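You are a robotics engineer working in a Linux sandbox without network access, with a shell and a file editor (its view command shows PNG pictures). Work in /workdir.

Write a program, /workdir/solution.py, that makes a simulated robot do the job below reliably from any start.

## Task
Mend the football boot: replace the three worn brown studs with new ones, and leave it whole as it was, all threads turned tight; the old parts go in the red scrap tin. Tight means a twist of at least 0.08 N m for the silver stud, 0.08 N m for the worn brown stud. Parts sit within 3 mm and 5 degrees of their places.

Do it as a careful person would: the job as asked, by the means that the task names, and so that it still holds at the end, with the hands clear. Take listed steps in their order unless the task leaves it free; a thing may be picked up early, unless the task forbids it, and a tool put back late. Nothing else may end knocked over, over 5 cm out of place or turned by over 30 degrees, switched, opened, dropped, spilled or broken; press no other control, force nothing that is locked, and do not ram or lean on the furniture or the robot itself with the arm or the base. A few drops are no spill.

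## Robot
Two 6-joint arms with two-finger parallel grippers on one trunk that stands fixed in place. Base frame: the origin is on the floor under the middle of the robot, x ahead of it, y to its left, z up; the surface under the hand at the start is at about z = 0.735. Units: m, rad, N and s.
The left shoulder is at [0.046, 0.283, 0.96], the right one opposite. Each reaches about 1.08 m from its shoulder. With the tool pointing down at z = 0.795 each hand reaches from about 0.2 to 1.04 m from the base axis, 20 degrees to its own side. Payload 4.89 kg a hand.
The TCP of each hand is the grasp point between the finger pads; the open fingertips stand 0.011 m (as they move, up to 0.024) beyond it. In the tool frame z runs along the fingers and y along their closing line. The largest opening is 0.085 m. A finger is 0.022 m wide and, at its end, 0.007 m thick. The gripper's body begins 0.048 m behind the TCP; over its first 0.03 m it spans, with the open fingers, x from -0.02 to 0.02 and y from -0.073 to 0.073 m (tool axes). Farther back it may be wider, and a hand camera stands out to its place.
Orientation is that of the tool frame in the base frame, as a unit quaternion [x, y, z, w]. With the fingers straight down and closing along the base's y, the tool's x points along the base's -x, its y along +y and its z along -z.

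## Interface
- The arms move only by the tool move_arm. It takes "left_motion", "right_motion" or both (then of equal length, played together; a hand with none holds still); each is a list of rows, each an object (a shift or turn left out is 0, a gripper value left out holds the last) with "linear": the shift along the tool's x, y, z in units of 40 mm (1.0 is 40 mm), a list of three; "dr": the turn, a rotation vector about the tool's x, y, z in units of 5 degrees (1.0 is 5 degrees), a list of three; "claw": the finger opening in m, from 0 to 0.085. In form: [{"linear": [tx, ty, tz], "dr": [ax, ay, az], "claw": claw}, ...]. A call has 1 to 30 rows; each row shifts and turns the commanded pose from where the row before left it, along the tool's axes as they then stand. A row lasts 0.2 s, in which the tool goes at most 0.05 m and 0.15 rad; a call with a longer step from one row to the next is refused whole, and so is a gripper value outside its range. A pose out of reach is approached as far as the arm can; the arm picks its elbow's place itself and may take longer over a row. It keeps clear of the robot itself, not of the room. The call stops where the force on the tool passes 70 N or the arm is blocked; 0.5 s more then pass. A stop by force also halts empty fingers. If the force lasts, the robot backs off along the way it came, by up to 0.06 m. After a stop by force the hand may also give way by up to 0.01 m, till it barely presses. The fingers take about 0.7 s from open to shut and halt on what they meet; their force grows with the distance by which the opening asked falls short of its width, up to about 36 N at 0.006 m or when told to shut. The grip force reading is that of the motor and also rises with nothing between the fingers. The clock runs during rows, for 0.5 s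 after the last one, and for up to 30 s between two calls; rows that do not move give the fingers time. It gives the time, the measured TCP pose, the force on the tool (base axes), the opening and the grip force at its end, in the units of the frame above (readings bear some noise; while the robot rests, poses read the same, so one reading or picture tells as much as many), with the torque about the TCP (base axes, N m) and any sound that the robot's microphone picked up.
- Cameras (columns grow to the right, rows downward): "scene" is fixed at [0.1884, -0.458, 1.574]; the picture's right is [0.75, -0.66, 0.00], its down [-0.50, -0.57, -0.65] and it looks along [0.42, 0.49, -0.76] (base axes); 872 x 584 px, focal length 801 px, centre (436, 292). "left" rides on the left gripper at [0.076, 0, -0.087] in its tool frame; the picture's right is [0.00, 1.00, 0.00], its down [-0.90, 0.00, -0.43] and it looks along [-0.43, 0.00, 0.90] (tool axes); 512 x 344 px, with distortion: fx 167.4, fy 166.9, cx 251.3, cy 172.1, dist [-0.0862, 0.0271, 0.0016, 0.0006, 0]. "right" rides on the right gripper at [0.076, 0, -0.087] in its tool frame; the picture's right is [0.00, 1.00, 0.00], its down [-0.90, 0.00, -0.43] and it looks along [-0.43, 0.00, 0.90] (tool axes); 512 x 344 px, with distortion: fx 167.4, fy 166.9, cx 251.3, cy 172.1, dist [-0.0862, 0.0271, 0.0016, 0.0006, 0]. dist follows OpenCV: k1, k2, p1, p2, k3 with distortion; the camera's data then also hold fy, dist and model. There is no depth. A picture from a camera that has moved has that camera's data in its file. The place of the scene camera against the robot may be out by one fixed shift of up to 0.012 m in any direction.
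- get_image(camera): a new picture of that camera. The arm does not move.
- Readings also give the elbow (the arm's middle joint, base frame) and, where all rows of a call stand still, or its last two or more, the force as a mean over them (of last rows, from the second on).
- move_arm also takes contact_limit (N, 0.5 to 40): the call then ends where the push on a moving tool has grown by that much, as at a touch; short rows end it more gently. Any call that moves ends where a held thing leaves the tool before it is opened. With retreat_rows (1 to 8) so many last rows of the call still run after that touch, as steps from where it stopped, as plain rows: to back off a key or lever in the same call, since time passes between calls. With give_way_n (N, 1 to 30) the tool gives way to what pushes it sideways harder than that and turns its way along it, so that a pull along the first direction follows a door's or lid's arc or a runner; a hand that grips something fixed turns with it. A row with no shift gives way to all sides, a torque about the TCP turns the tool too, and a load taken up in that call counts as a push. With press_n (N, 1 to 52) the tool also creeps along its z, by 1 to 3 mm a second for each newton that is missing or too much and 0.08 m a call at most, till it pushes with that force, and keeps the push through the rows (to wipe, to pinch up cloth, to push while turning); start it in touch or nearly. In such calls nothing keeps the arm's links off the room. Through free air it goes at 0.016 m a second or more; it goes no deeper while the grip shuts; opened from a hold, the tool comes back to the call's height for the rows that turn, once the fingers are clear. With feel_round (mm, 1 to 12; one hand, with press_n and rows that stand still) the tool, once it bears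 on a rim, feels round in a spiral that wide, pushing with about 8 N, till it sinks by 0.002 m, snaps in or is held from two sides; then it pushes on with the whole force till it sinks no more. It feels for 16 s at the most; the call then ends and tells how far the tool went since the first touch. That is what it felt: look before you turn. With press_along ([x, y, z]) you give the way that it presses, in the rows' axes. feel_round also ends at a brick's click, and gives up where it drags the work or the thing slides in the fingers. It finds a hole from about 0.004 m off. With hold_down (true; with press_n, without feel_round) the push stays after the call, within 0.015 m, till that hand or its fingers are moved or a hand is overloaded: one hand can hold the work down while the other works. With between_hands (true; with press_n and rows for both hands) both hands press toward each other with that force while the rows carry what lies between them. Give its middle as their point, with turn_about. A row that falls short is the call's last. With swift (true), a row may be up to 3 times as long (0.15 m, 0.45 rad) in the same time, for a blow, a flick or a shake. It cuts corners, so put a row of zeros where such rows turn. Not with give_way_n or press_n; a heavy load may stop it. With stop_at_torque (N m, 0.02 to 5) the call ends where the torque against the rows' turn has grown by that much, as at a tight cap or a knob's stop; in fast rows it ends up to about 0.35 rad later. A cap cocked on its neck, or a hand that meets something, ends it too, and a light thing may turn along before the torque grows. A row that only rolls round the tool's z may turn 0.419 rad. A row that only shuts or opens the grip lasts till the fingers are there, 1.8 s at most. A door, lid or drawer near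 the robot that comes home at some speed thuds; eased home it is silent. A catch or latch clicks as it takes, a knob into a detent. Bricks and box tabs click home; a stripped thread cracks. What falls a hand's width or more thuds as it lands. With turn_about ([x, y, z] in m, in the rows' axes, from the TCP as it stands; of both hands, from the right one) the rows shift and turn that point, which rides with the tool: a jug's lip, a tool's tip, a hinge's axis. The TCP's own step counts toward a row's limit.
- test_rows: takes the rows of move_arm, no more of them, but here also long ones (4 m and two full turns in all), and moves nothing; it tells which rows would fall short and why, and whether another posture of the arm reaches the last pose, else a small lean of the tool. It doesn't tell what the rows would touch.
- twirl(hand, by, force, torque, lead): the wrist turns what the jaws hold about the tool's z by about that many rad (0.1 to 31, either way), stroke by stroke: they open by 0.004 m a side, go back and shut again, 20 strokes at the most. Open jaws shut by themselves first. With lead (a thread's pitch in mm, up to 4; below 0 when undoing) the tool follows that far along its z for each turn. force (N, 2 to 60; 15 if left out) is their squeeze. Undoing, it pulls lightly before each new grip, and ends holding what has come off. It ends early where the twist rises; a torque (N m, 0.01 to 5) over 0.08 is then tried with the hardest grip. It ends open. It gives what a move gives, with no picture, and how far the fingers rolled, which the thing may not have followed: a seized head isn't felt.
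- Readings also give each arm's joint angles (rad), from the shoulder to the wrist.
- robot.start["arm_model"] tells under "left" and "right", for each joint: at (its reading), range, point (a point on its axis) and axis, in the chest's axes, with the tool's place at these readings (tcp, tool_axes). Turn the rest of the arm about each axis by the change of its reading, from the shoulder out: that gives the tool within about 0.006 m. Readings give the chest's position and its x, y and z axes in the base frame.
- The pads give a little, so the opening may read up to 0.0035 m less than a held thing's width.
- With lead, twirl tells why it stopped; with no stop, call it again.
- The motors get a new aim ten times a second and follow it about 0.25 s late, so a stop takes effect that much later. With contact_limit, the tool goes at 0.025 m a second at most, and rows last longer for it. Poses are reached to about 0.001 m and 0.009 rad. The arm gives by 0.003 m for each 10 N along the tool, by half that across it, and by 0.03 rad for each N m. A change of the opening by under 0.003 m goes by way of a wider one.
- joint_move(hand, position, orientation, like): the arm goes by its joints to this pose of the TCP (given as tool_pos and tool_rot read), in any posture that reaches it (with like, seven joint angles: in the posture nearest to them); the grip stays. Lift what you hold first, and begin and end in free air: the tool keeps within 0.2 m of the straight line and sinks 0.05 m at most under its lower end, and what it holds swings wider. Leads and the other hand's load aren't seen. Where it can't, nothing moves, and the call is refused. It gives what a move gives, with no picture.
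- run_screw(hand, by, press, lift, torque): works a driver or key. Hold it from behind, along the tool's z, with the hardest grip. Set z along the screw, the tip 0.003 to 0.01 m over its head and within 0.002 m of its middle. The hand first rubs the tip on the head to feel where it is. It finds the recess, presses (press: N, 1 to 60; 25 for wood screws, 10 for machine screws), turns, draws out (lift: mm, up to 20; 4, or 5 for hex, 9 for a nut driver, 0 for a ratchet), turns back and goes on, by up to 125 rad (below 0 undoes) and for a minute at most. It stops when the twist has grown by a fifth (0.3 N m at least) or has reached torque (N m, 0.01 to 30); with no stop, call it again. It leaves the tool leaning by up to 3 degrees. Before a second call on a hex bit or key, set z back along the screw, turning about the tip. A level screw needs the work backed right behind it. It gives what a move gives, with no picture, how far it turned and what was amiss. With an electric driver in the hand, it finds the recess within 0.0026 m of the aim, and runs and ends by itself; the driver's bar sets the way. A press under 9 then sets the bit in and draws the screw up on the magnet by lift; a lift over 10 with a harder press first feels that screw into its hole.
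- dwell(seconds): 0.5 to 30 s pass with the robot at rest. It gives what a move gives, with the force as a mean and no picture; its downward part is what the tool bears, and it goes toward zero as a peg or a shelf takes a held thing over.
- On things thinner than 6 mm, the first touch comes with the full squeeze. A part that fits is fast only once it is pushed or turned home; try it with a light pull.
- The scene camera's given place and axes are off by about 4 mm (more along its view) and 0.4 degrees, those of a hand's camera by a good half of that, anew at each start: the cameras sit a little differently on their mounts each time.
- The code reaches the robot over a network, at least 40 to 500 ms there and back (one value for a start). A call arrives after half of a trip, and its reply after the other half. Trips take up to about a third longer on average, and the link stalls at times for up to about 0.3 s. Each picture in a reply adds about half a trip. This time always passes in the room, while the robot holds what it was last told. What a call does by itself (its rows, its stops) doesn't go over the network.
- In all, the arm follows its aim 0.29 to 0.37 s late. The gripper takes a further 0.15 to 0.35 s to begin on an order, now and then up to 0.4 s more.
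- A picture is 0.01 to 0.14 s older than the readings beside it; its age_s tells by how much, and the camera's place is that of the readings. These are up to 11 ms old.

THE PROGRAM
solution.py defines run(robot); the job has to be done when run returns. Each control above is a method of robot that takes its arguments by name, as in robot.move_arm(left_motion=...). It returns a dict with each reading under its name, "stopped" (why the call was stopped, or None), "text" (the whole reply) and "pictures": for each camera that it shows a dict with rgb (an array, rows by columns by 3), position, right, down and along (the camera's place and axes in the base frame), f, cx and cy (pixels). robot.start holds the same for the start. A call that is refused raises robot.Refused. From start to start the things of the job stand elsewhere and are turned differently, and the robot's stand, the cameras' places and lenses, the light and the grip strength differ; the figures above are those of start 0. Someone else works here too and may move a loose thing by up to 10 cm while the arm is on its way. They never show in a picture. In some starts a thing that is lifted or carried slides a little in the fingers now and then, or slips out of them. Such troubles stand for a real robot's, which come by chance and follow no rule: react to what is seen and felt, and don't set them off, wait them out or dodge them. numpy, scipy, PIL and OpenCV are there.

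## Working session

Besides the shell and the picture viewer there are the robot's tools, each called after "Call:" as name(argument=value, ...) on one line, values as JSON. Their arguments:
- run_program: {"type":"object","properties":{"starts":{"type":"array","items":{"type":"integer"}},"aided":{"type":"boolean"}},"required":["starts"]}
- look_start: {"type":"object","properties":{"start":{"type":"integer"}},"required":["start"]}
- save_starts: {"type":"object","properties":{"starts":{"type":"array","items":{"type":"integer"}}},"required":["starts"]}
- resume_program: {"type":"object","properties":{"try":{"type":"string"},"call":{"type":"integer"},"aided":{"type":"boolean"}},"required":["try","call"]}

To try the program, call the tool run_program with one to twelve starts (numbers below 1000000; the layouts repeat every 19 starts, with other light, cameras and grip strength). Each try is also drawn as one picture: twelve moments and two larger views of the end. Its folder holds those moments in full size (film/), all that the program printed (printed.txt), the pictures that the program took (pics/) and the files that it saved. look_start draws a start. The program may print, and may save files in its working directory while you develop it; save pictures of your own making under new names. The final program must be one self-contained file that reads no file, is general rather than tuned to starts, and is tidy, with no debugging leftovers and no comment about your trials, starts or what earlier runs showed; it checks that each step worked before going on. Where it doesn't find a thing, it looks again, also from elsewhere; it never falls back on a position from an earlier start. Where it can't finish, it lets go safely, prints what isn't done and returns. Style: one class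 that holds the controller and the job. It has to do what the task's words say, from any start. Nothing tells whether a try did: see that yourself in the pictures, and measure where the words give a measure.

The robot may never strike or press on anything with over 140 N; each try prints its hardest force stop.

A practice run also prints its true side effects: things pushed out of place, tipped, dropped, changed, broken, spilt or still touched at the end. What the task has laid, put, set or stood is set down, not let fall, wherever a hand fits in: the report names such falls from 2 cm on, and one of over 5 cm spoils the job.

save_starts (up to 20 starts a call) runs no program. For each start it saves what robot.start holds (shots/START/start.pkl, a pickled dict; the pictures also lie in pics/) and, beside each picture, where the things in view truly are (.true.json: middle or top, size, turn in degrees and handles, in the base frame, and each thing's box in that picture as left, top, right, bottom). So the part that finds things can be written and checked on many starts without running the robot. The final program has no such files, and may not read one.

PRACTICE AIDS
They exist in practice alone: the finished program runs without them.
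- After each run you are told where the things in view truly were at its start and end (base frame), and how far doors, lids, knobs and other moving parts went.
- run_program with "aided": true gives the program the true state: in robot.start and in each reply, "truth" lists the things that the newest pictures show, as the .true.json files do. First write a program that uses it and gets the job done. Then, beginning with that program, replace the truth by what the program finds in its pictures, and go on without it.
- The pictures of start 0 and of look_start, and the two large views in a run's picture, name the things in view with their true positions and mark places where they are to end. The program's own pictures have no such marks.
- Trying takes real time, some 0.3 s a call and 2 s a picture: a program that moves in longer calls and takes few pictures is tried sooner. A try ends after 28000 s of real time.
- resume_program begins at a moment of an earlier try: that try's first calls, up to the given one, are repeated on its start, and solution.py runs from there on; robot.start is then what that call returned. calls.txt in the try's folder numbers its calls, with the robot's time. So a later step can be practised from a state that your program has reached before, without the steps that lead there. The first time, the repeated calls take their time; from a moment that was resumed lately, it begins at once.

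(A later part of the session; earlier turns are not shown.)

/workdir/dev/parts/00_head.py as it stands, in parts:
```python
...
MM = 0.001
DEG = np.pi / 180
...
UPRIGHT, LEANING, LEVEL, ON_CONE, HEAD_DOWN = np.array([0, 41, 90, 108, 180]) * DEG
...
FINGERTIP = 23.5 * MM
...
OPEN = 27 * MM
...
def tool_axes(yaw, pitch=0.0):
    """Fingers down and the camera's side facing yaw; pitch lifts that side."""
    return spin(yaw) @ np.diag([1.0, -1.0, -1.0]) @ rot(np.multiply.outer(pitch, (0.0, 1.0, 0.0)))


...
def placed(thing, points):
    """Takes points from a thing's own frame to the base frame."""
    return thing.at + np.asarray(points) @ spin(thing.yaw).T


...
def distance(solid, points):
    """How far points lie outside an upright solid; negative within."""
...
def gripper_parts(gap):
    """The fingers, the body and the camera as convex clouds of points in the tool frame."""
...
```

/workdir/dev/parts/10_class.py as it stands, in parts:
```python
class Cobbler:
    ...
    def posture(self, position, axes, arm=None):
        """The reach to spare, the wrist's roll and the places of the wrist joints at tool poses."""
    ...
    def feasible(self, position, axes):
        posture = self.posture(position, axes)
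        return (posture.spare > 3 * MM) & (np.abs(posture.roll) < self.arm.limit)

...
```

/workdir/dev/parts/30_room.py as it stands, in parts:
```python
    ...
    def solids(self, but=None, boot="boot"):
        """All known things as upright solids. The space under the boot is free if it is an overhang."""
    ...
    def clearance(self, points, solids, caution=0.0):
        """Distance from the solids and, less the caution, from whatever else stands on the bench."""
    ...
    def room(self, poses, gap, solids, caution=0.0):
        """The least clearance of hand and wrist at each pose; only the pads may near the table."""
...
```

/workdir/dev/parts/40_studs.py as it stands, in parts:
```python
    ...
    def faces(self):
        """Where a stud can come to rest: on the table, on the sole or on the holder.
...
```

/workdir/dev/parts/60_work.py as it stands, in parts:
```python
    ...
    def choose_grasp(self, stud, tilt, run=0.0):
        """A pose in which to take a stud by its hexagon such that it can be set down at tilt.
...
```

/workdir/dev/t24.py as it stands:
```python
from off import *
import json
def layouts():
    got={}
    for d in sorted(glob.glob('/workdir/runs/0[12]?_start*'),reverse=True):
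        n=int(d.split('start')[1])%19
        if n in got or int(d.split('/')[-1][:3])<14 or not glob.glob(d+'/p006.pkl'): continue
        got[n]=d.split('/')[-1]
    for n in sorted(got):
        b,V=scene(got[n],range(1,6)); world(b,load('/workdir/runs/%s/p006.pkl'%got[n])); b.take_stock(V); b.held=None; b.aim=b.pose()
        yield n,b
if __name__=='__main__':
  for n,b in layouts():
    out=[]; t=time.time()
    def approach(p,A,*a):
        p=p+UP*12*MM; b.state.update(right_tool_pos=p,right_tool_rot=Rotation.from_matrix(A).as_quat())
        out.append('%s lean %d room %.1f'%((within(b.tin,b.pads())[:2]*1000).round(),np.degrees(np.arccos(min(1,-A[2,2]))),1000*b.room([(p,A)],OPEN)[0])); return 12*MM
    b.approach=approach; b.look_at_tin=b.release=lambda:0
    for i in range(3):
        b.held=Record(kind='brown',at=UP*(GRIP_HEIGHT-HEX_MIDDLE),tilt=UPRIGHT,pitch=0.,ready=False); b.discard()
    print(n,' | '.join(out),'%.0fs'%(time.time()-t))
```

```bash
cd /workdir; for s in 0 3 13 10 16; do echo == $s; grep -E "MEASURE|STOCK|GRASP.*0.09|grip<take<" runs/023_start$s/log.txt | sed -e 's/STOCK tin (array([^)]*), [0-9]*, np.float64([0-9.]*))/ST/' -e "s/[(),']//g" -e 's/lean.* gap/gap/' | cut -c1-200 | tail -n +4 | head -15; done; cd dev; cat > t34.py <<'E'
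from t24 import *
n,b=next(layouts()); b.loose=[]; b.tin=None
for u in (0,30,60,90):
    row=[]
    for v in (-45,-30,-15,0,15,30,45):
        p=placed(b.boot,(u*MM,v*MM,0)); p[2]=b.table+8*MM
        st=Record(at=p,kind='brown',tilt=LEVEL,yaw=1.,face=b.faces()[0]); g=b.choose_grasp(st,LEVEL,0.09)
        row.append('%3d/%.0f'%(g.pitch/DEG,1000*b.room([(g.at,g.axes)],OPEN,b.solids(None,'overhang'))[0]) if g else '  -  ')
    print(u,row)
E
time python3 t34.py
```

```text
== 0
   ST [s [0.518 0.052] 0.31 s [0.599 0.106] 0.3]
   ST [s [0.519 0.052] 0.36 s [0.576 -0.168] 0.31 s [0.599 0.105] 0.37]
   MEASURE silver [25 26 27] [ 0.579  -0.1657  0.7437] t41 y172 m0.82 [[0.577 -0.164 0.745] -38.0 40]
   GRASP to t41 after 35 room 6.1 0.09
282 grip<take<pick<fetch 1 [ 0.584  -0.1743  0.7615] e [-0.9 -1.6  0.6] gap 0.0159 F [0.1 0.6 0.3] Mz -0.03   Ts[0.578 -0.167 0.745] y-52 t35 f0.731
   ST [s [0.579 -0.166] 1.0 s [0.518 0.054] 0.33 s [0.599 0.105] 0.33 s [0.6 -0.186] 0.33]
   MEASURE silver [32 33 34] [ 0.5556 -0.1423  0.7431] t90 y14 m0.09 []
   ST [s [0.518 0.054] 0.33 s [0.599 -0.186] 0.28 s [0.599 0.105] 0.32]
   MEASURE silver [39 40 41] [ 0.6009 -0.1873  0.7431] t90 y119 m0.56 [[0.599 -0.184 0.743] 45.0 90]
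448 grip<take<pick<fetch 1 [ 0.6065 -0.1972  0.7635] e [ 0.3 -1.2  1.6] gap 0.0172 F [-0.9 -0.8 6.0] Mz 0.02   Ts[0.598 -0.185 0.744] y41 t91 f0.732
   ST [s [0.427 -0.026] 1.0 s [0.518 0.054] 0.32 s [0.599 0.105] 0.3]
   ST [s [0.427 -0.026] 1.0 s [0.519 0.052] 0.34 b [0.597 -0.167] 0.37 s [0.599 0.106] 0.38]
   MEASURE brown [58 59 60] [ 0.597  -0.1642  0.7443] t0 y45 m0.99 [[0.597 -0.163 0.742] 165.0 40]
   GRASP to t0 after 35 room 9.8 0.09
758 grip<take<pick<fetch 1 [ 0.5946 -0.174   0.7622] e [0.1 0.3 8.3] gap 0.0181 F [-1.9 -0.4 4.0] Mz 0.02   Tw[0.599 -0.163 0.743] y164 t49 f0.728
== 3
   ST [s [0.644 -0.136] 0.33 s [0.665 -0.062] 0.4]
   ST [s [0.644 -0.136] 0.35 s [0.665 -0.062] 0.41 s [0.781 -0.262] 0.14]
   MEASURE silver [25 26 27] [ 0.7815 -0.2613  0.7431] t90 y225 m0.84 [[0.781 -0.262 0.743] 125.0 90]
   GRASP to t90 after 40 room 2.5 0.09
299 grip<take<pick<fetch 1 [ 0.7748 -0.2675  0.7608] e [-0.8 -0.3  0.5] gap 0.0 F [-0.3 0.4 -0.5] Mz -0.02   
   ST [s [0.781 -0.261] 1.0 s [0.644 -0.136] 0.33 s [0.665 -0.062] 0.42 s [0.7 -0.25] 0.48]
   MEASURE silver [32 33 34] [ 0.7683 -0.2409  0.7437] t41 y239 m0.07 []
   ST [s [0.643 -0.137] 0.32 s [0.665 -0.062] 0.4 s [0.7 -0.25] 0.47]
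   MEASURE silver [39 40 41] [ 0.7017 -0.2499  0.7431] t90 y172 m0.86 [[0.7 -0.25 0.743] 82.0 90]
444 grip<take<pick<fetch 1 [ 0.6911 -0.248   0.7617] e [ 0.1 -0.9  0.9] gap 0.0183 F [-0.4 -0.6 1.2] Mz -0.01   Ts[0.7 -0.249 0.743] y83 t90 f0.735
   ST [s [0.603 -0.276] 1.0 s [0.644 -0.137] 0.33 s [0.665 -0.062] 0.42 b [0.757 -0.052] 0.16]
   ST [s [0.603 -0.276] 1.0 s [0.644 -0.136] 0.33 s [0.665 -0.062] 0.39 b [0.756 -0.052] 0.13]
   MEASURE brown [58 59 60] [ 0.7857 -0.0549  0.8524] t90 y180 m0.05 [[0.799 -0.052 0.853] -90.0 0]
   ST [s [0.603 -0.276] 1.0 s [0.644 -0.136] 0.27 s [0.665 -0.062] 0.4 s [0.871 -0.196] 0.13 s [0.874 -0.248] 0.24 b [0.757 -0.052] 0.16]
   ST [s [0.603 -0.276] 1.0 s [0.644 -0.137] 0.31 s [0.665 -0.062] 0.43 b [0.757 -0.052] 0.16]
== 13
   ST [s [0.592 0.194] 0.26 b [0.668 -0.266] 0.15 s [0.839 -0.14] 0.4]
   MEASURE silver [13 14 15] [0.5936 0.1914 0.7433] t90 y112 m0.80 [[0.591 0.193 0.743] 25.0 90]
213 grip<take<pick<fetch 1 [0.5895 0.2019 0.762 ] e [1.1 1.  1.4] gap 0.0186 F [0.7 0.9 0.5] Mz 0.0   Ts[0.593 0.194 0.743] y22 t91 f0.731
   ST [s [0.479 0.074] 1.0 b [0.668 -0.266] 0.14 s [0.839 -0.14] 0.36 b [0.708 0.049] 0.17]
   ST [s [0.479 0.074] 1.0 s [0.764 -0.151] 0.26 s [0.839 -0.14] 0.37 s [0.925 -0.259] 0.12 s [0.925 -0.115] 0.16 s [0.926 -0.29] 0.13 b [0.706 0.05] 0.16]
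   MEASURE brown [32 33 34] [0.7361 0.0474 0.8526] t90 y195 m0.05 [[0.749 0.048 0.853] -90.0 0]
   ST [s [0.479 0.074] 1.0 b [0.667 0.158] 0.2 b [0.668 -0.265] 0.15 s [0.764 -0.155] 0.14 s [0.839 -0.139] 0.38 s [0.931 -0.118] 0.32 b [0.708 0.049] 0.16]
   MEASURE brown [47 48 49] [0.6662 0.1566 0.7416] t180 y45 m0.46 []
   MEASURE brown [50 51 52] [ 0.6665 -0.2718  0.7416] t180 y7 m0.34 []
   ST [s [0.479 0.074] 1.0 s [0.839 -0.139] 0.38 s [0.971 0.245] 0.16 b [0.708 0.049] 0.15]
   ST [s [0.479 0.074] 1.0 s [0.839 -0.14] 0.34 s [0.925 -0.116] 0.13 b [0.708 0.049] 0.16]
== 10
   ST [s [0.67 0.11] 0.28 s [0.689 0.159] 0.3]
   ST [s [0.67 0.11] 0.3 s [0.691 0.159] 0.27 s [0.746 -0.124] 0.14]
   MEASURE silver [25 26 27] [ 0.754  -0.153   0.7432] t90 y14 m0.76 []
   GRASP to t90 None 0.09
   ST [s [0.754 -0.153] 1.0 s [0.67 0.11] 0.29 s [0.691 0.161] 0.3]
   MEASURE silver [32 33 34] [ 0.7516 -0.1278  0.744 ] t108 y14 m0.17 []
   ST [s [0.67 0.11] 0.27 s [0.691 0.159] 0.26]
   ST [s [0.584 -0.159] 0.3 s [0.67 0.11] 0.28 s [0.689 0.159] 0.28 s [0.745 -0.18] 0.19 s [0.749 -0.156] 0.22]
   MEASURE silver [51 52 53] [ 0.5836 -0.1569  0.7432] t90 y277 m0.80 [[0.585 -0.157 0.745] 79.0 40]
   GRASP to t90 after -35 room 2.7 0.09
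491 grip<take<pick<fetch 1 [ 0.5849 -0.1673  0.761 ] e [0.9 0.9 0.3] gap 0.0164 F [-1.0 -0.3 1.1] Mz 0.03   Ts[0.584 -0.16 0.745] y97 t38 f0.73
   ST [s [0.429 -0.025] 1.0 b [0.518 -0.265] 0.12 s [0.67 0.111] 0.27 s [0.691 0.159] 0.28]
   ST [s [0.429 -0.025] 1.0 s [0.67 0.11] 0.29 s [0.691 0.159] 0.25 s [0.749 -0.115] 0.16 s [0.776 0.116] 0.13]
   ST [s [0.429 -0.025] 1.0 s [0.67 0.11] 0.28 s [0.691 0.159] 0.27 s [0.745 -0.183] 0.19 s [0.749 -0.157] 0.22]
   ST [s [0.429 -0.025] 1.0 s [0.194 -0.027] 0.14 s [0.2 0.006] 0.13 s [0.668 0.108] 0.32 s [0.689 0.158] 0.33]
== 16
   ST [b [0.518 -0.466] 0.13 s [0.614 -0.002] 0.38 s [0.674 -0.002] 0.23]
   ST [s [0.58 -0.368] 0.39 s [0.616 -0.002] 0.38 s [0.676 -0.002] 0.28]
   MEASURE silver [25 26 27] [ 0.5863 -0.3646  0.7431] t90 y225 m0.87 [[0.586 -0.366 0.743] -47.0 108]
   GRASP to t90 after 40 room 5.7 0.09
255 grip<take<pick<fetch 1 [ 0.5803 -0.3726  0.7605] e [ 0.3 -0.2 -0.7] gap 0.0184 F [-1.6 0.1 2.8] Mz 0.01   Ts[0.587 -0.366 0.744] y-47 t108 f0.733
   ST [s [0.586 -0.365] 1.0 b [0.518 -0.466] 0.13 s [0.551 -0.392] 0.48 s [0.614 -0.002] 0.36 s [0.674 -0.002] 0.26]
   MEASURE silver [32 33 34] [ 0.5605 -0.352   0.7439] t108 y127 m0.03 []
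   ST [b [0.518 -0.466] 0.12 s [0.554 -0.392] 0.44 s [0.614 -0.002] 0.35 s [0.676 -0.001] 0.27]
   MEASURE silver [39 40 41] [ 0.5512 -0.3928  0.7431] t90 y37 m0.71 [[0.553 -0.393 0.743] -53.0 90]
388 grip<take<pick<fetch 1 [ 0.5471 -0.3961  0.7625] e [-0.   0.3  0.4] gap 0.0185 F [-0.3 1.1 0.6] Mz 0.01   Ts[0.552 -0.392 0.743] y-53 t90 f0.735
   ST [s [0.602 -0.501] 1.0 s [0.614 -0.002] 0.38 s [0.676 -0.001] 0.26 b [0.559 -0.149] 0.12]
   ST [s [0.602 -0.501] 1.0 b [0.59 -0.368] 0.34 s [0.614 -0.002] 0.37 s [0.676 -0.002] 0.27 b [0.55 -0.151] 0.14]
   MEASURE brown [58 59 60] [ 0.5914 -0.3646  0.7443] t0 y0 m1.10 [[0.592 -0.364 0.742] -104.0 40]
   GRASP to t0 after -30 room 7.5 0.09
673 grip<take<pick<fetch 1 [ 0.5917 -0.3744  0.7616] e [-1.1  1.4  1.2] gap 0.0159 F [0.0 0.3 -0.3] Mz -0.01   Tw[0.592 -0.364 0.743] y-89 t36 f0.731
0 ['  -  ', '  -  ', '  -  ', '  -  ', '  -  ', '  -  ', '  -  ']
30 ['-40/4', '  -  ', '  -  ', '  -  ', '  -  ', '  -  ', '-25/1']
60 [' 25/3', '  -  ', ' 59/4', '  -  ', ' 59/0', '  -  ', '  -  ']
90 ['-20/6', '-35/3', ' 55/4', '  -  ', '  -  ', '-45/2', ' 25/6']
real	1m48.215s
user	3m18.241s
sys	0m1.389s
```

```bash
cd /workdir; for s in 0 16 3; do grep -A0 -B4 -A4 -m1 -E "grip<take<pick.*(0.584  -0.1743|0.5803 -0.3726|0.7748 -0.2675)" runs/023_start$s/log.txt | cut -c1-250; echo; done; cd dev; cat > t35.py <<'E'
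from t24 import *
n,b=next(layouts()); b.loose=[]; print(b.arm.limit)
S=b.solids(None,'overhang')
for u,v in ((30,-30),(60,-30)):
  p=placed(b.boot,(u*MM,v*MM,0)); p[2]=b.table+8*MM
  for yaw,pitch in ((0,55),(-30,55),(30,55),(180,-45),(150,-45)):
    A=tool_axes(yaw*DEG,pitch*DEG); q=p-A@np.array([-4*MM*np.sign(pitch),0,FINGERTIP-3*MM]); cloud=np.vstack(gripper_parts(OPEN)); P=q+cloud@A.T; po=b.posture(q,A)
    d=[distance(s,P) for s in S]; k=np.argmin([x.min() for x in d])
    print(u,v,yaw,pitch,b.feasible(q,A),'roll %.2f'%po.roll,'solid',k,'%.1f'%(d[k].min()*1000),cloud[d[k].argmin()]*1000,'clutter %.1f'%(1000*b.clearance(P,[]).min()),'table %.1f'%(1000*(P[cloud[:,2]<-0.01,2].min()-b.table)),'joints',(po.joints[:,2]-b.table)*1000,'room %.1f'%(1000*b.room([(q,A)],OPEN,S)[0]))
E
python3 t35.py
```

```text
276 trim<lower<take<pick 1 [ 0.5894 -0.1804  0.7742] e [-0.1 -1.   0.9] lean 34.9 q 0.81 gap 0.0265 F [-1.2, -0.3, 0.6] Mz -0.02   Ts[0.577, -0.164, 0.745] y-38 t40 f0.728
277 trim<lower<take<pick 1 [ 0.5888 -0.1812  0.7731] e [-0.8 -1.5  0.3] lean 34.9 q 0.81 gap 0.0265 F [-0.2, -0.1, 0.4] Mz 0.0   Ts[0.577, -0.164, 0.745] y-38 t40 f0.728
278 trim<lower<take<pick 1 [ 0.5887 -0.1812  0.7731] e [-1.3 -1.7  0.1] lean 34.9 q 0.81 gap 0.0265 F [0.0, 0.9, -0.7] Mz -0.03   Ts[0.577, -0.164, 0.745] y-38 t40 f0.728
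280 lower<take<pick<fetch 5 [ 0.584  -0.1743  0.7615] e [-0.9 -1.6  0.6] lean 34.9 q 0.82 gap 0.0265 F [0.1, -0.2, -0.5] Mz 0.05 [2.5]  Ts[0.577, -0.164, 0.745] y-38 t40 f0.728
282 grip<take<pick<fetch 1 [ 0.584  -0.1743  0.7615] e [-0.9 -1.6  0.6] lean 34.9 q 0.82 gap 0.0159 F [0.1, 0.6, 0.3] Mz -0.03   Ts[0.578, -0.167, 0.745] y-52 t35 f0.731
285 lift<take<pick<fetch 12 [ 0.6158 -0.2145  0.8353] e [-0.2 -0.9  0.9] lean 34.9 q 0.75 gap 0.0 F [0.2, 0.2, 0.2] Mz -0.01  row 12: the held thing left the tool; the commande 
287 grip<back_off<recover 1 [ 0.6158 -0.2145  0.8352] e [ 0.   0.  -0.1] lean 34.9 q 0.75 gap 0.0267 F [0.6, 0.1, 0.1] Mz 0.02   
288 lift<back_off<recover 1 [ 0.6156 -0.213   0.8341] e [-0.4  0.6 -0.3] lean 34.9 q 0.76 gap 0.0267 F [-0.7, 0.2, 1.0] Mz 0.01 [10]  
290 lift<back_off<recover 5 [ 0.6158 -0.213   0.8594] e [-0.2  0.6  0. ] lean 34.9 q 0.76 gap 0.0267 F [0.5, 0.1, -0.4] Mz 0.01 [10]  

249 trim<lower<take<pick 1 [ 0.5728 -0.3777  0.772 ] e [ 0.1  1.2 -1.2] lean 40.0 q 1.93 gap 0.0268 F [-0.7, 0.1, -0.2] Mz -0.03   Ts[0.586, -0.366, 0.743] y-47 t108 f0.732
250 trim<lower<take<pick 1 [ 0.5725 -0.3787  0.773 ] e [-0.   0.7 -0.6] lean 40.0 q 1.93 gap 0.0268 F [0.1, 0.0, 0.1] Mz -0.01   Ts[0.586, -0.366, 0.743] y-47 t108 f0.732
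252 lower<take<pick<fetch 6 [ 0.58   -0.3724  0.7606] e [ 0.1 -0.4 -0.6] lean 40.1 q 1.96 gap 0.0268 F [-0.1, 0.0, -0.3] Mz 0.0 [2.5]  Ts[0.586, -0.366, 0.743] y-47 t108 f0.732
253 trim<take<pick<fetch 1 [ 0.5799 -0.3724  0.7602] e [ 0.4 -1.5 -1. ] lean 40.1 q 1.96 gap 0.0268 F [0.2, -0.6, 0.9] Mz -0.01 [2.5] row 1: the force on the tool changed by as much as Ts[0.586, -0.366, 0.743] y-47 t108 f0.732
255 grip<take<pick<fetch 1 [ 0.5803 -0.3726  0.7605] e [ 0.3 -0.2 -0.7] lean 40.0 q 1.96 gap 0.0184 F [-1.6, 0.1, 2.8] Mz 0.01   Ts[0.587, -0.366, 0.744] y-47 t108 f0.733
257 lift<take<pick<fetch 12 [ 0.5551 -0.3958  0.802 ] e [ 15.7  15.7 -29. ] lean 39.9 q 1.85 gap 0.0 F [0.4, 0.8, 0.4] Mz -0.02  row 9: the held thing left the tool; the commanded 
258 grip<back_off<recover 1 [ 0.5552 -0.3956  0.802 ] e [0.1 0.2 0. ] lean 39.9 q 1.85 gap 0.027 F [0.0, -0.2, 0.8] Mz 0.0   
261 lift<back_off<recover 5 [ 0.5397 -0.4108  0.8309] e [ 0.3  0.7 -0.1] lean 39.9 q 1.78 gap 0.027 F [-0.2, -0.3, -0.2] Mz 0.0 [10]  
262 lift<back_off<recover 5 [ 0.5403 -0.4107  0.8559] e [ 0.9  0.8 -0.1] lean 39.9 q 1.78 gap 0.027 F [-0.1, 0.8, -0.7] Mz 0.02 [10]  

292 trim<lower<take<pick 1 [ 0.7619 -0.2816  0.7828] e [ 0.7 -0.9 -0.1] lean 39.7 q 2.30 gap 0.0269 F [0.2, 0.1, 0.7] Mz 0.01   
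294 lower<take<pick<fetch 5 [ 0.7675 -0.2747  0.7723] e [-0.1 -0.4  0.1] lean 39.7 q 2.32 gap 0.0269 F [0.1, 0.0, 0.7] Mz 0.0 [2.5]  
296 lower<take<pick<fetch 6 [ 0.7737 -0.2681  0.7607] e [-0.9 -0.8  0.3] lean 39.7 q 2.33 gap 0.0269 F [-0.2, 0.3, 0.0] Mz 0.0 [2.5]  
297 trim<take<pick<fetch 1 [ 0.7749 -0.2675  0.7608] e [-0.7 -0.3  0.5] lean 39.7 q 2.33 gap 0.0269 F [0.0, 1.0, -0.2] Mz -0.01 [2.5]  
299 grip<take<pick<fetch 1 [ 0.7748 -0.2675  0.7608] e [-0.8 -0.3  0.5] lean 39.7 q 2.33 gap 0.0 F [-0.3, 0.4, -0.5] Mz -0.02   
301 grip<back_off<recover 1 [ 0.7748 -0.2674  0.7608] e [-0.8 -0.2  0.5] lean 39.7 q 2.33 gap 0.027 F [0.3, -0.7, -0.5] Mz 0.03   
305 lift<back_off<recover 12 [ 0.7339 -0.3082  0.8306] e [ 0.1 -0.5  0.5] lean 39.7 q 2.24 gap 0.027 F [0.9, -0.1, -0.5] Mz -0.02 [10]  
307 lift<back_off<recover 5 [ 0.7337 -0.3079  0.8549] e [-0.1 -0.2 -0.2] lean 39.7 q 2.24 gap 0.027 F [0.9, -0.5, 1.0] Mz -0.02 [10]  
309 travel<views_from<circle_boot<survey 2 [ 0.7344 -0.3094  0.9154] e [ 0.6 -1.7  0.3] lean 39.7 q 2.24 gap 0.027 F [0.3, 0.6, 0.5] Mz -0.01   

2.99433
30 -30 0 55 True roll -2.78 solid 10 -2.0 [  3.67 -13.5   16.19] clutter 100.0 table 22.0 joints [161.9   85.18  85.18] room -2.0
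30 -30 -30 55 True roll -2.10 solid 0 -13.3 [ 14.   -46.5  -24.81] clutter 100.0 table 22.0 joints [161.9  120.38 120.38] room -13.3
30 -30 30 55 False roll 3.01 solid 14 -0.8 [ 14.    46.5  -24.81] clutter 100.0 table 22.0 joints [161.9  80.7  80.7] room -0.8
30 -30 180 -45 True roll 0.40 solid 10 -2.0 [ 3.67 13.5  20.85] clutter 100.0 table 24.6 joints [196.51 131.42 131.42] room -2.0
30 -30 150 -45 True roll 1.06 solid 0 -20.1 [-14.    46.5  -24.81] clutter 100.0 table 24.6 joints [196.51 161.81 161.81] room -20.1
60 -30 0 55 True roll -2.83 solid 14 -8.5 [11.   20.5  20.85] clutter 100.0 table 22.0 joints [161.9   83.97  83.97] room -8.5
60 -30 -30 55 True roll -2.17 solid 0 -13.6 [ 16.   -47.83 -29.81] clutter 100.0 table 22.0 joints [161.9  115.98 115.98] room -13.6
60 -30 30 55 True roll 2.96 solid 14 -8.7 [-3.67 20.5  16.19] clutter 100.0 table 22.0 joints [161.9   81.34  81.34] room -8.7
60 -30 180 -45 True roll 0.35 solid 14 -8.9 [-11.   -20.5   16.19] clutter 100.0 table 24.6 joints [196.51 130.13 130.13] room -8.9
60 -30 150 -45 True roll 1.00 solid 0 -20.0 [-16.    47.83 -29.81] clutter 100.0 table 24.6 joints [196.51 158.34 158.34] room -20.0
```

```bash
cd /workdir/dev; ls; cat mk.sh; wc -l parts/*.py; cat parts/00_head.py parts/10_class.py
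```

```text
cam.py
carve.npy
col.py
core0.py
dbg.py
e1.py
e2.py
e3.py
e4.py
e5.py
e6.py
e7.py
e8.py
lay.py
lib.py
m.png
m2.png
mk.sh
mont.py
mounts.pkl
o14.txt
o15.txt
o22.txt
off.py
parts
parts_v1
parts_v2
parts_v3
sheet.py
sheet0.png
sheet1.png
sheet2.png
sheet3.png
sheet4.png
solemean.npy
sub.py
t1.py
t10.py
t11.py
t12.py
t13.py
t14.py
t15.py
t16.py
t17.py
t18.py
t19.py
t2.py
t20.py
t21.py
t22.py
t23.py
t24.py
t25.py
t26.py
t27.py
t28.py
t29.py
t3.py
t30.py
t31.py
t32.py
t33.py
t34.py
t35.py
t4.py
t5.py
t6.py
t7.py
t8.py
t9.py
tin.pkl
tinpairs.pkl
x1.py
x2.py
x3.py
x4.py
x5.py
x6.py
zoom.png
zoom.py
zoom2.png
#!/bin/bash
cd /workdir/dev; cat parts/*.py "$@" > ../solution.py; python3 -m py_compile ../solution.py
  198 parts/00_head.py
  209 parts/10_class.py
  176 parts/20_see.py
  140 parts/30_room.py
  137 parts/40_studs.py
   91 parts/50_job.py
  256 parts/60_work.py
  114 parts/70_mend.py
    3 parts/90_run.py
 1324 total
"""Mends the football boot: the worn brown studs go into the scrap tin, new ones are screwed in."""
from types import SimpleNamespace as Record

import cv2
import numpy as np
from scipy import ndimage, optimize, spatial
from scipy.spatial.transform import Rotation

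MM = 0.001
DEG = np.pi / 180
UP = np.array([0.0, 0.0, 1.0])
TABLE = 0.735

# The boot on its last, in mm along it (towards the toe) and across it.
SOLE_HEIGHT = 109.3 * MM
OUTLINE = np.array([(-133, -1, 1), (-128, -20, 20), (-118, -29, 30), (-100, -35, 36), (-80, -36, 37),
                    (-35, -37, 35), (0, -43, 40), (20, -45, 45), (50, -47, 49), (70, -44, 49),
                    (90, -37, 45), (110, -24, 36), (124, -7, 23), (130, 7, 9)]) * MM
SOLE = np.array([(u, v, 0) for u, *edges in OUTLINE for v in edges])
UPPER = spatial.ConvexHull(SOLE[:, :2] * (1.02, 1)).equations
UNDERSIDE = np.array([(-10, 20, 100, 130), (30, 43, 61, 80)]) * MM
SHOULDER = 16 * MM
SOCKETS = np.array([(-98, 21, 0), (-98, -21, 0), (24, 29, 0), (24, -29, 0),
                    (80, 28, 0), (80, -22, 0)]) * MM
WAIST = np.array([-35, 0, 0]) * MM
BOSS = 3 * MM
STAND_AT = np.array([-70, 0, 0]) * MM
STAND = np.array([(112, 96, 9), (24, 134, 9), (64, 50, 35)]) * MM
TIN = np.array([80, 110, 28]) * MM
TIN_WALL = 4 * MM
HOLDER = np.array([44, 140, 20]) * MM
STOREYS = np.arange(0, 281, 20) * MM

# A stud, measured along its axis from the end of its shank.
SHANK = 5.4 * MM
HEX_MIDDLE = 9.2 * MM
HEX_TOP = 13 * MM
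LENGTH = {"silver": 22.4 * MM, "brown": 15.5 * MM}
FLATS = 16 * MM
PITCH = 0.8 * MM / (2 * np.pi)
UPRIGHT, LEANING, LEVEL, ON_CONE, HEAD_DOWN = np.array([0, 41, 90, 108, 180]) * DEG
RESTING = {"silver": (UPRIGHT, LEANING, LEVEL, ON_CONE, HEAD_DOWN),
           "brown": (UPRIGHT, LEANING, LEVEL, HEAD_DOWN)}

FINGERTIP = 23.5 * MM
PAD = 11 * MM
CAMERA = np.array([76, 0, -87]) * MM
SWING = 0.47
GRIP_HEIGHT = 30.8 * MM
OPEN = 27 * MM
STROKE = 300 * DEG
THREAD = 2140 * DEG
TIGHT = 0.18

WORN = 3
TRIES = 4
LIKELY, CERTAIN = 0.25, 1.0
LEAST_MATCH = {"silver": 0.4, "brown": 0.6}
SEARCH_RINGS = (0.14, 0.0, 0.28, 0.42)


def rot(vector):
    return Rotation.from_rotvec(vector).as_matrix()


def spin(angle):
    """Turns about z, one for each angle."""
    return rot(np.multiply.outer(angle, UP))


def tool_axes(yaw, pitch=0.0):
    """Fingers down and the camera's side facing yaw; pitch lifts that side."""
    return spin(yaw) @ np.diag([1.0, -1.0, -1.0]) @ rot(np.multiply.outer(pitch, (0.0, 1.0, 0.0)))


def unit(vector):
    return vector / np.linalg.norm(vector, axis=-1, keepdims=True)


def wrap(angle, period=2 * np.pi):
    return (angle + period / 2) % period - period / 2


def combos(*ranges):
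    """All combinations of the given values, one to a row."""
    return np.stack(np.meshgrid(*ranges, indexing="ij"), -1).reshape(-1, len(ranges))


def ramp(value, low, high):
    return np.clip((value - low) / (high - low), 0, 1)


def ring(radius, height, count):
    angle = np.arange(count) * 2 * np.pi / count
    return np.column_stack([radius * np.cos(angle), radius * np.sin(angle), np.full(count, height)])


def box(size):
    return combos((-0.5, 0.5), (-0.5, 0.5), (0, 1)) * size


def placed(thing, points):
    """Takes points from a thing's own frame to the base frame."""
    return thing.at + np.asarray(points) @ spin(thing.yaw).T


def within(thing, points):
    """Takes points from the base frame to a thing's own."""
    return (points - thing.at) @ spin(thing.yaw)


def block(at, yaw, size, shape="box"):
    return Record(at=np.array(at, float), yaw=yaw, size=np.array(size, float), shape=shape)


def off_boot(local):
    """How far points in the boot's frame lie outside its outline; negative within."""
    return (local[..., :2] @ UPPER[:, :2].T + UPPER[:, 2]).max(-1)


def distance(solid, points):
    """How far points lie outside an upright solid; negative within."""
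    local = within(solid, points)
    x, y = np.abs(local[..., 0]) - solid.size[0] / 2, np.abs(local[..., 1]) - solid.size[1] / 2
    over = local[..., 2] - solid.size[2]
    if solid.shape in ("boot", "overhang"):
        side = off_boot(local) - 2 * MM
        if solid.shape == "overhang":
            under = np.interp(local[..., 0], *UNDERSIDE) + (side + SHOULDER).clip(0, SHOULDER)
            over = np.maximum(over, under - local[..., 2])
    elif solid.shape == "round":
        side = np.hypot(local[..., 0], local[..., 1]) - solid.size[0] / 2
    elif solid.shape == "hollow":
        side = np.abs(np.maximum(x, y) + TIN_WALL / 2) - TIN_WALL / 2
    else:
        side = np.where((x > 0) & (y > 0), np.hypot(x, y), np.maximum(x, y))
    return np.where((side > 0) & (over > 0), np.hypot(side, over), np.maximum(side, over))


def stud_faces(kind):
    """Corners, faces and normals of a stud's shank, hexagon and cone, about the hexagon's middle."""
    top = 4.9 * MM if kind == "silver" else 6 * MM
    pieces = []
    for (r0, z0), (r1, z1), count in (((2.5 * MM, 0), (2.5 * MM, SHANK), 12),
                                      ((9.2 * MM, SHANK), (9.2 * MM, HEX_TOP), 6),
                                      ((7.2 * MM, HEX_TOP), (top, LENGTH[kind]), 18)):
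        corners = np.vstack([ring(r0, z0 - HEX_MIDDLE, count), ring(r1, z1 - HEX_MIDDLE, count)])
        low = np.arange(count)
        sides = np.column_stack([np.roll(low, 1), low, low + count, np.roll(low, 1) + count])
        edges = np.diff(corners[sides], axis=1)
        normals = np.vstack([-UP, UP, unit(np.cross(edges[:, 0], edges[:, 1]))])
        pieces.append((corners, [low, low + count, *sides], normals))
    return pieces


def stud_corners(kind):
    return np.vstack([corners for corners, _, _ in stud_faces(kind)])


def stud_axes(tilt, yaw):
    """Axes of a stud that rests with its cone tilted towards yaw; x runs through two corners."""
    return spin(yaw) @ rot((0, tilt, 0)) @ spin(np.pi / 2)


def rest_height(kind, tilt):
    """How high the middle of a resting stud's hexagon is."""
    return -(stud_corners(kind) @ stud_axes(tilt, 0)[2]).min()


def pad_reach(gap):
    """How far the fingertips stand beyond the TCP."""
    return np.interp(gap, (0.016, 0.03, 0.05, 0.085), (FINGERTIP, 0.0231, 0.021, 0.011))


def gripper_parts(gap):
    """The fingers, the body and the camera as convex clouds of points in the tool frame."""
    g, tip = gap / 2 / MM, pad_reach(gap) / MM
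    # Two cross-sections of each part: z, x from, x to, y from, y to.
    halves = [((tip, -11, 11, g, g + 7), (tip - 7, -11, 11, g, g + 7)),
              ((tip - 7, -11, 11, g, g + 14), (tip - 40, -11, 11, g, g + 14)),
              ((tip - 40, -13, 13, g, g + 16), (tip - 48, -14, 14, g, g + 33)),
              ((tip - 48, -14, 14, g, g + 33), (tip - 63, -20, 20, g, g + 37)),
              ((tip - 63, -20, 20, 0, g + 37), (-75, -20, 20, 0, 63 + g / 4)),
              ((-75, -20, 20, 0, 63 + g / 4), (-106, -31, 31, 0, 45)),
              ((-106, -38, 38, 0, 38), (-190, -42, 42, 0, 42)),
              ((-87, -55, -31, 0, 17), (-125, -55, -31, 0, 17)),
              ((-87, 85, 88, 0, 12), (-97, 65, 93, 0, 12)),
              ((-97, 65, 93, 0, 12), (-111, 68, 99, 0, 12)),
              ((-111, 68, 99, 0, 12), (-125, 37, 80, 0, 12))]
    mix = combos(np.linspace(0, 1, 4), np.linspace(0, 1, 4), np.linspace(0, 1, 3))
    parts = []
    for near, far in np.array(halves):
        z, x0, x1, y0, y1 = (near + mix[:, :1] * (far - near)).T
        cloud = np.column_stack([x0 + mix[:, 1] * (x1 - x0), y0 + mix[:, 2] * (y1 - y0), z]) * MM
        parts += [cloud, cloud * (1, -1, 1)]
    return parts


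class Cobbler:
    def __init__(self, robot):
        self.robot = robot
        self.state = dict(robot.start)
        self.arms = {hand: self.measure_arm(hand) for hand in ("left", "right")}
        self.hand = self.arm = self.aim = self.entry = None
        self.mount = np.zeros(6)
        self.table_tint = {}
        self.table = TABLE
        self.boot = self.tin = self.holder = self.floor_plan = None
        self.sockets, self.loose = [], []
        self.missed, self.failed, self.filled = [], [], []
        self.scrapped = 0
        self.searches = {"silver": 0, "brown": 0, "tin": 0}
        self.held = None
        self.unsure = self.checked = False

    # ---- The arm

    def measure_arm(self, hand):
        """Reads the lengths of an arm's links from its model."""
        model = self.state["arm_model"][hand]
        chest, axes = np.array(self.state["chest position"]), np.array(self.state["chest axes"])
        point, axis = chest + model["point"] @ axes, model["axis"] @ axes
        tcp, tool = chest + model["tcp"] @ axes, (model["tool_axes"] @ axes).T
        length = (tcp - point[5]) @ tool[:, 2]
        wrist = tcp - length * tool[:, 2]
        upper, fore, link = (np.linalg.norm(np.cross(a - b, axis[1])) for a, b in
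                             ((point[1], point[3]), (point[3], point[4]), (point[5], wrist)))
        arm = Record(base=point[0], offset=(wrist - point[0]) @ axis[1], reach=upper + fore,
                     link=link, length=length, sense=np.sign(axis[6] @ tool[:, 2]), zero=0.0,
                     limit=model["range"][6][1] - 0.06)
        arm.zero = arm.sense * model["at"][6] - self.posture(tcp, tool, arm).roll
        return arm

    def posture(self, position, axes, arm=None):
        """The reach to spare, the wrist's roll and the places of the wrist joints at tool poses."""
        arm = arm or self.arm
        wrist = position - arm.length * axes[..., 2]
        x, y, _ = np.moveaxis(wrist - arm.base, -1, 0)
        radius = np.sqrt(np.maximum(x * x + y * y - arm.offset ** 2, 1e-6))
        heading = np.arctan2(y, x) - np.arctan2(arm.offset, radius)
        side = np.stack([-np.sin(heading), np.cos(heading), 0 * heading], -1)
        link = unit(np.cross(axes[..., 2], side))
        knee = wrist - arm.link * link
        forearm = knee - arm.offset * side
        roll = np.arctan2((link * axes[..., 1]).sum(-1), -(link * axes[..., 0]).sum(-1))
        return Record(spare=arm.reach - np.linalg.norm(forearm - arm.base, axis=-1),
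                      roll=wrap(arm.zero + roll), joints=np.stack([wrist, knee, forearm], -2))

    def feasible(self, position, axes):
        posture = self.posture(position, axes)
        return (posture.spare > 3 * MM) & (np.abs(posture.roll) < self.arm.limit)

    def rolled(self, position, roll):
        """Axes with the fingers straight down and the wrist at the given roll."""
        return tool_axes(0) @ spin(roll - self.posture(position, tool_axes(0)).roll)

    def leaned(self, position, axes):
        """Leans the tool back towards the shoulder as far as it takes to reach a position."""
        hinge = unit(np.cross(position - self.arm.base, UP))
        for _ in range(25):
            if self.posture(position, axes).spare > 5 * MM:
                break
            axes = rot(2 * DEG * hinge) @ axes
        return axes

    def use(self, hand):
        self.hand, self.arm = hand, self.arms[hand]
        self.aim = self.pose()

    def reading(self, name):
        return np.array(self.state[f"{self.hand}_{name}"])

    def pose(self, hand=None):
        hand = hand or self.hand
        return (np.array(self.state[hand + "_tool_pos"]),
                Rotation.from_quat(self.state[hand + "_tool_rot"]).as_matrix())

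    def path(self, start, goal, step=45 * MM):
        """Poses from one to another, rolling the way that the wrist's range allows."""
        swing = np.cross(start[1][:, 2], goal[1][:, 2])
        sine = np.linalg.norm(swing)
        swing *= np.arctan2(sine, start[1][:, 2] @ goal[1][:, 2]) / max(sine, 1e-9)
        twist = Rotation.from_matrix((rot(swing) @ start[1]).T @ goal[1]).as_rotvec()[2]
        allowed = self.posture(*goal).roll - self.posture(*start).roll
        twist = allowed + wrap(twist - allowed)
        shift = goal[0] - start[0]
        count = int(max(np.linalg.norm(shift) / step, np.hypot(np.linalg.norm(swing), twist) / 0.14)) + 1
        return [(start[0] + shift * part, rot(swing * part) @ start[1] @ spin(twist * part))
                for part in np.arange(1, count + 1) / count]

    def follow(self, poses, claw=None, **options):
        """Runs through poses. Returns why the arm stopped early, if it did."""
        for first in range(0, len(poses), 30):
            start, rows = self.aim, []
            for position, axes in poses[first:first + 30]:
                turn = Rotation.from_matrix(self.aim[1].T @ axes).as_rotvec()
                rows.append({"linear": ((position - self.aim[0]) @ self.aim[1] / 0.04).tolist(),
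                             "dr": (turn / (5 * DEG)).tolist()})
                self.aim = position, axes
            if claw is not None:
                rows[0]["claw"] = claw
            try:
                self.state.update(self.robot.move_arm(**{self.hand + "_motion": rows}, **options))
            except self.robot.Refused as reason:
                self.aim = start
                raise RuntimeError(f"a move was refused: {reason}") from reason
            stopped, reached = self.state["stopped"], self.pose()
            way = self.aim[0] - start[0]
            if stopped and "row's line" in stopped and way.any():
                self.aim = start[0] + way * ((reached[0] - start[0]) @ way) / (way @ way), reached[1]
            elif stopped or np.linalg.norm(reached[0] - self.aim[0]) > 9 * MM:
                self.aim = reached
            if self.held and (self.reading("finger_gap") < 0.25 * FLATS or "left the tool" in str(stopped)):
                self.held = None
                raise RuntimeError("the stud slipped out of the fingers")
            if stopped:
                return stopped
        return None

    def move(self, position, axes=None, step=45 * MM, **options):
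        goal = position, self.aim[1] if axes is None else axes
        return self.follow(self.path(self.aim, goal, step), **options)

    def shift(self, rise, step=45 * MM, **options):
        return self.move(self.aim[0] + UP * rise, step=step, **options)

    def trim(self, position, **options):
        """Takes out what is left of the arm's error."""
        for gain in (1.0, 0.7, 0.7):
            error = position - self.pose()[0]
            if np.linalg.norm(error) < 0.7 * MM or self.move(self.aim[0] + gain * error, **options):
                break

    def lower(self, position, rise, way=UP):
        """Comes down a line on a position from rise above it. Returns what is left if it touches."""
        def left():
            return (self.pose()[0] - position) @ way

        for height in np.linspace(rise, 0, int(rise / (16 * MM)) + 2)[1:]:
            self.trim(position + way * left())
            if self.move(self.aim[0] + way * (height - left()), step=3 * MM, contact_limit=2.5):
                return left()
        return None

    def lift(self, **options):
        """Rises clear; from under the boot the hand first goes back the way it came."""
        if self.entry is not None:
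            self.move(self.entry, step=8 * MM, **options)
            self.entry = None
        self.shift(0.025, step=6 * MM, **options)

    def roll(self, angle, rise=0.0, step=0.41, **options):
        """Turns about the tool's axis; positive tightens a thread."""
        position, axes = self.aim
        count = int(abs(angle) / step) + 1
        return self.follow([(position - axes[:, 2] * rise * part, axes @ spin(angle * part))
                            for part in np.arange(1, count + 1) / count], **options)

    def grip(self, gap):
        self.follow([self.aim], claw=gap)
        return self.reading("finger_gap")

    def feel(self, name, count=1):
        """The mean of a reading's upward part while the arm rests."""
        values = []
        for _ in range(count):
            self.state.update(self.robot.dwell(seconds=0.5))
            values.append(self.reading(name)[2])
        return np.mean(values)

    def pads(self):
        """The place between the ends of the pads."""
        position, axes = self.pose()
        return position + axes[:, 2] * (FINGERTIP - 3 * MM)

    def travel(self, position, axes, claw=None):
        """Goes to a pose: straight if the way is clear, else up, across and down."""
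        gap = max(claw or 0.0, self.reading("finger_gap"))
        goal, solids = (position, axes), self.solids()
        route = self.path(self.aim, goal, 10 * MM)
        if self.feasible(*map(np.array, zip(*route))).all() and self.room(route, gap, solids).min() > 12 * MM:
            legs = [goal]
        else:
            for height in self.table + np.arange(180, 340, 30) * MM:
                ends = [np.append(place[:2], max(place[2], height)) for place in (self.aim[0], position)]
                legs = [(ends[0], self.leaned(ends[0], self.aim[1])), (ends[1], self.leaned(ends[1], axes))]
                if self.room(self.path(*legs, 10 * MM), gap, solids).min() > 12 * MM:
                    break
            if legs[0][0][2] > self.aim[0][2] + MM:
                self.move(*legs[0])
            legs = legs[1:] + [goal] * int(legs[1][0][2] > position[2])
        stopped = self.move(*legs[0], claw=claw)
        if not stopped and len(legs) > 1:
            stopped = self.move(*legs[1], step=15 * MM, contact_limit=6)
        if stopped or np.linalg.norm(self.pose()[0] - position) > 15 * MM:
            raise RuntimeError("the hand did not get where it was sent")

    def approach(self, position, axes, claw=None, but=None):
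        """Goes to a pose from above, with care where it is tight. Returns as lower does."""
        rises = np.arange(20, 161, 10) * MM
        above = position + rises[:, None] * UP
        room = self.room([(place, axes) for place in above], claw or FLATS, self.solids(but))
        reached = self.feasible(above, np.broadcast_to(axes, (len(above), 3, 3)))
        rise = rises[np.where(reached, np.minimum(room, 10 * MM) - np.abs(rises - 32 * MM) / 1000, -1).argmax()]
        self.travel(position + rise * UP, axes, claw)
        return self.lower(position, rise)
```

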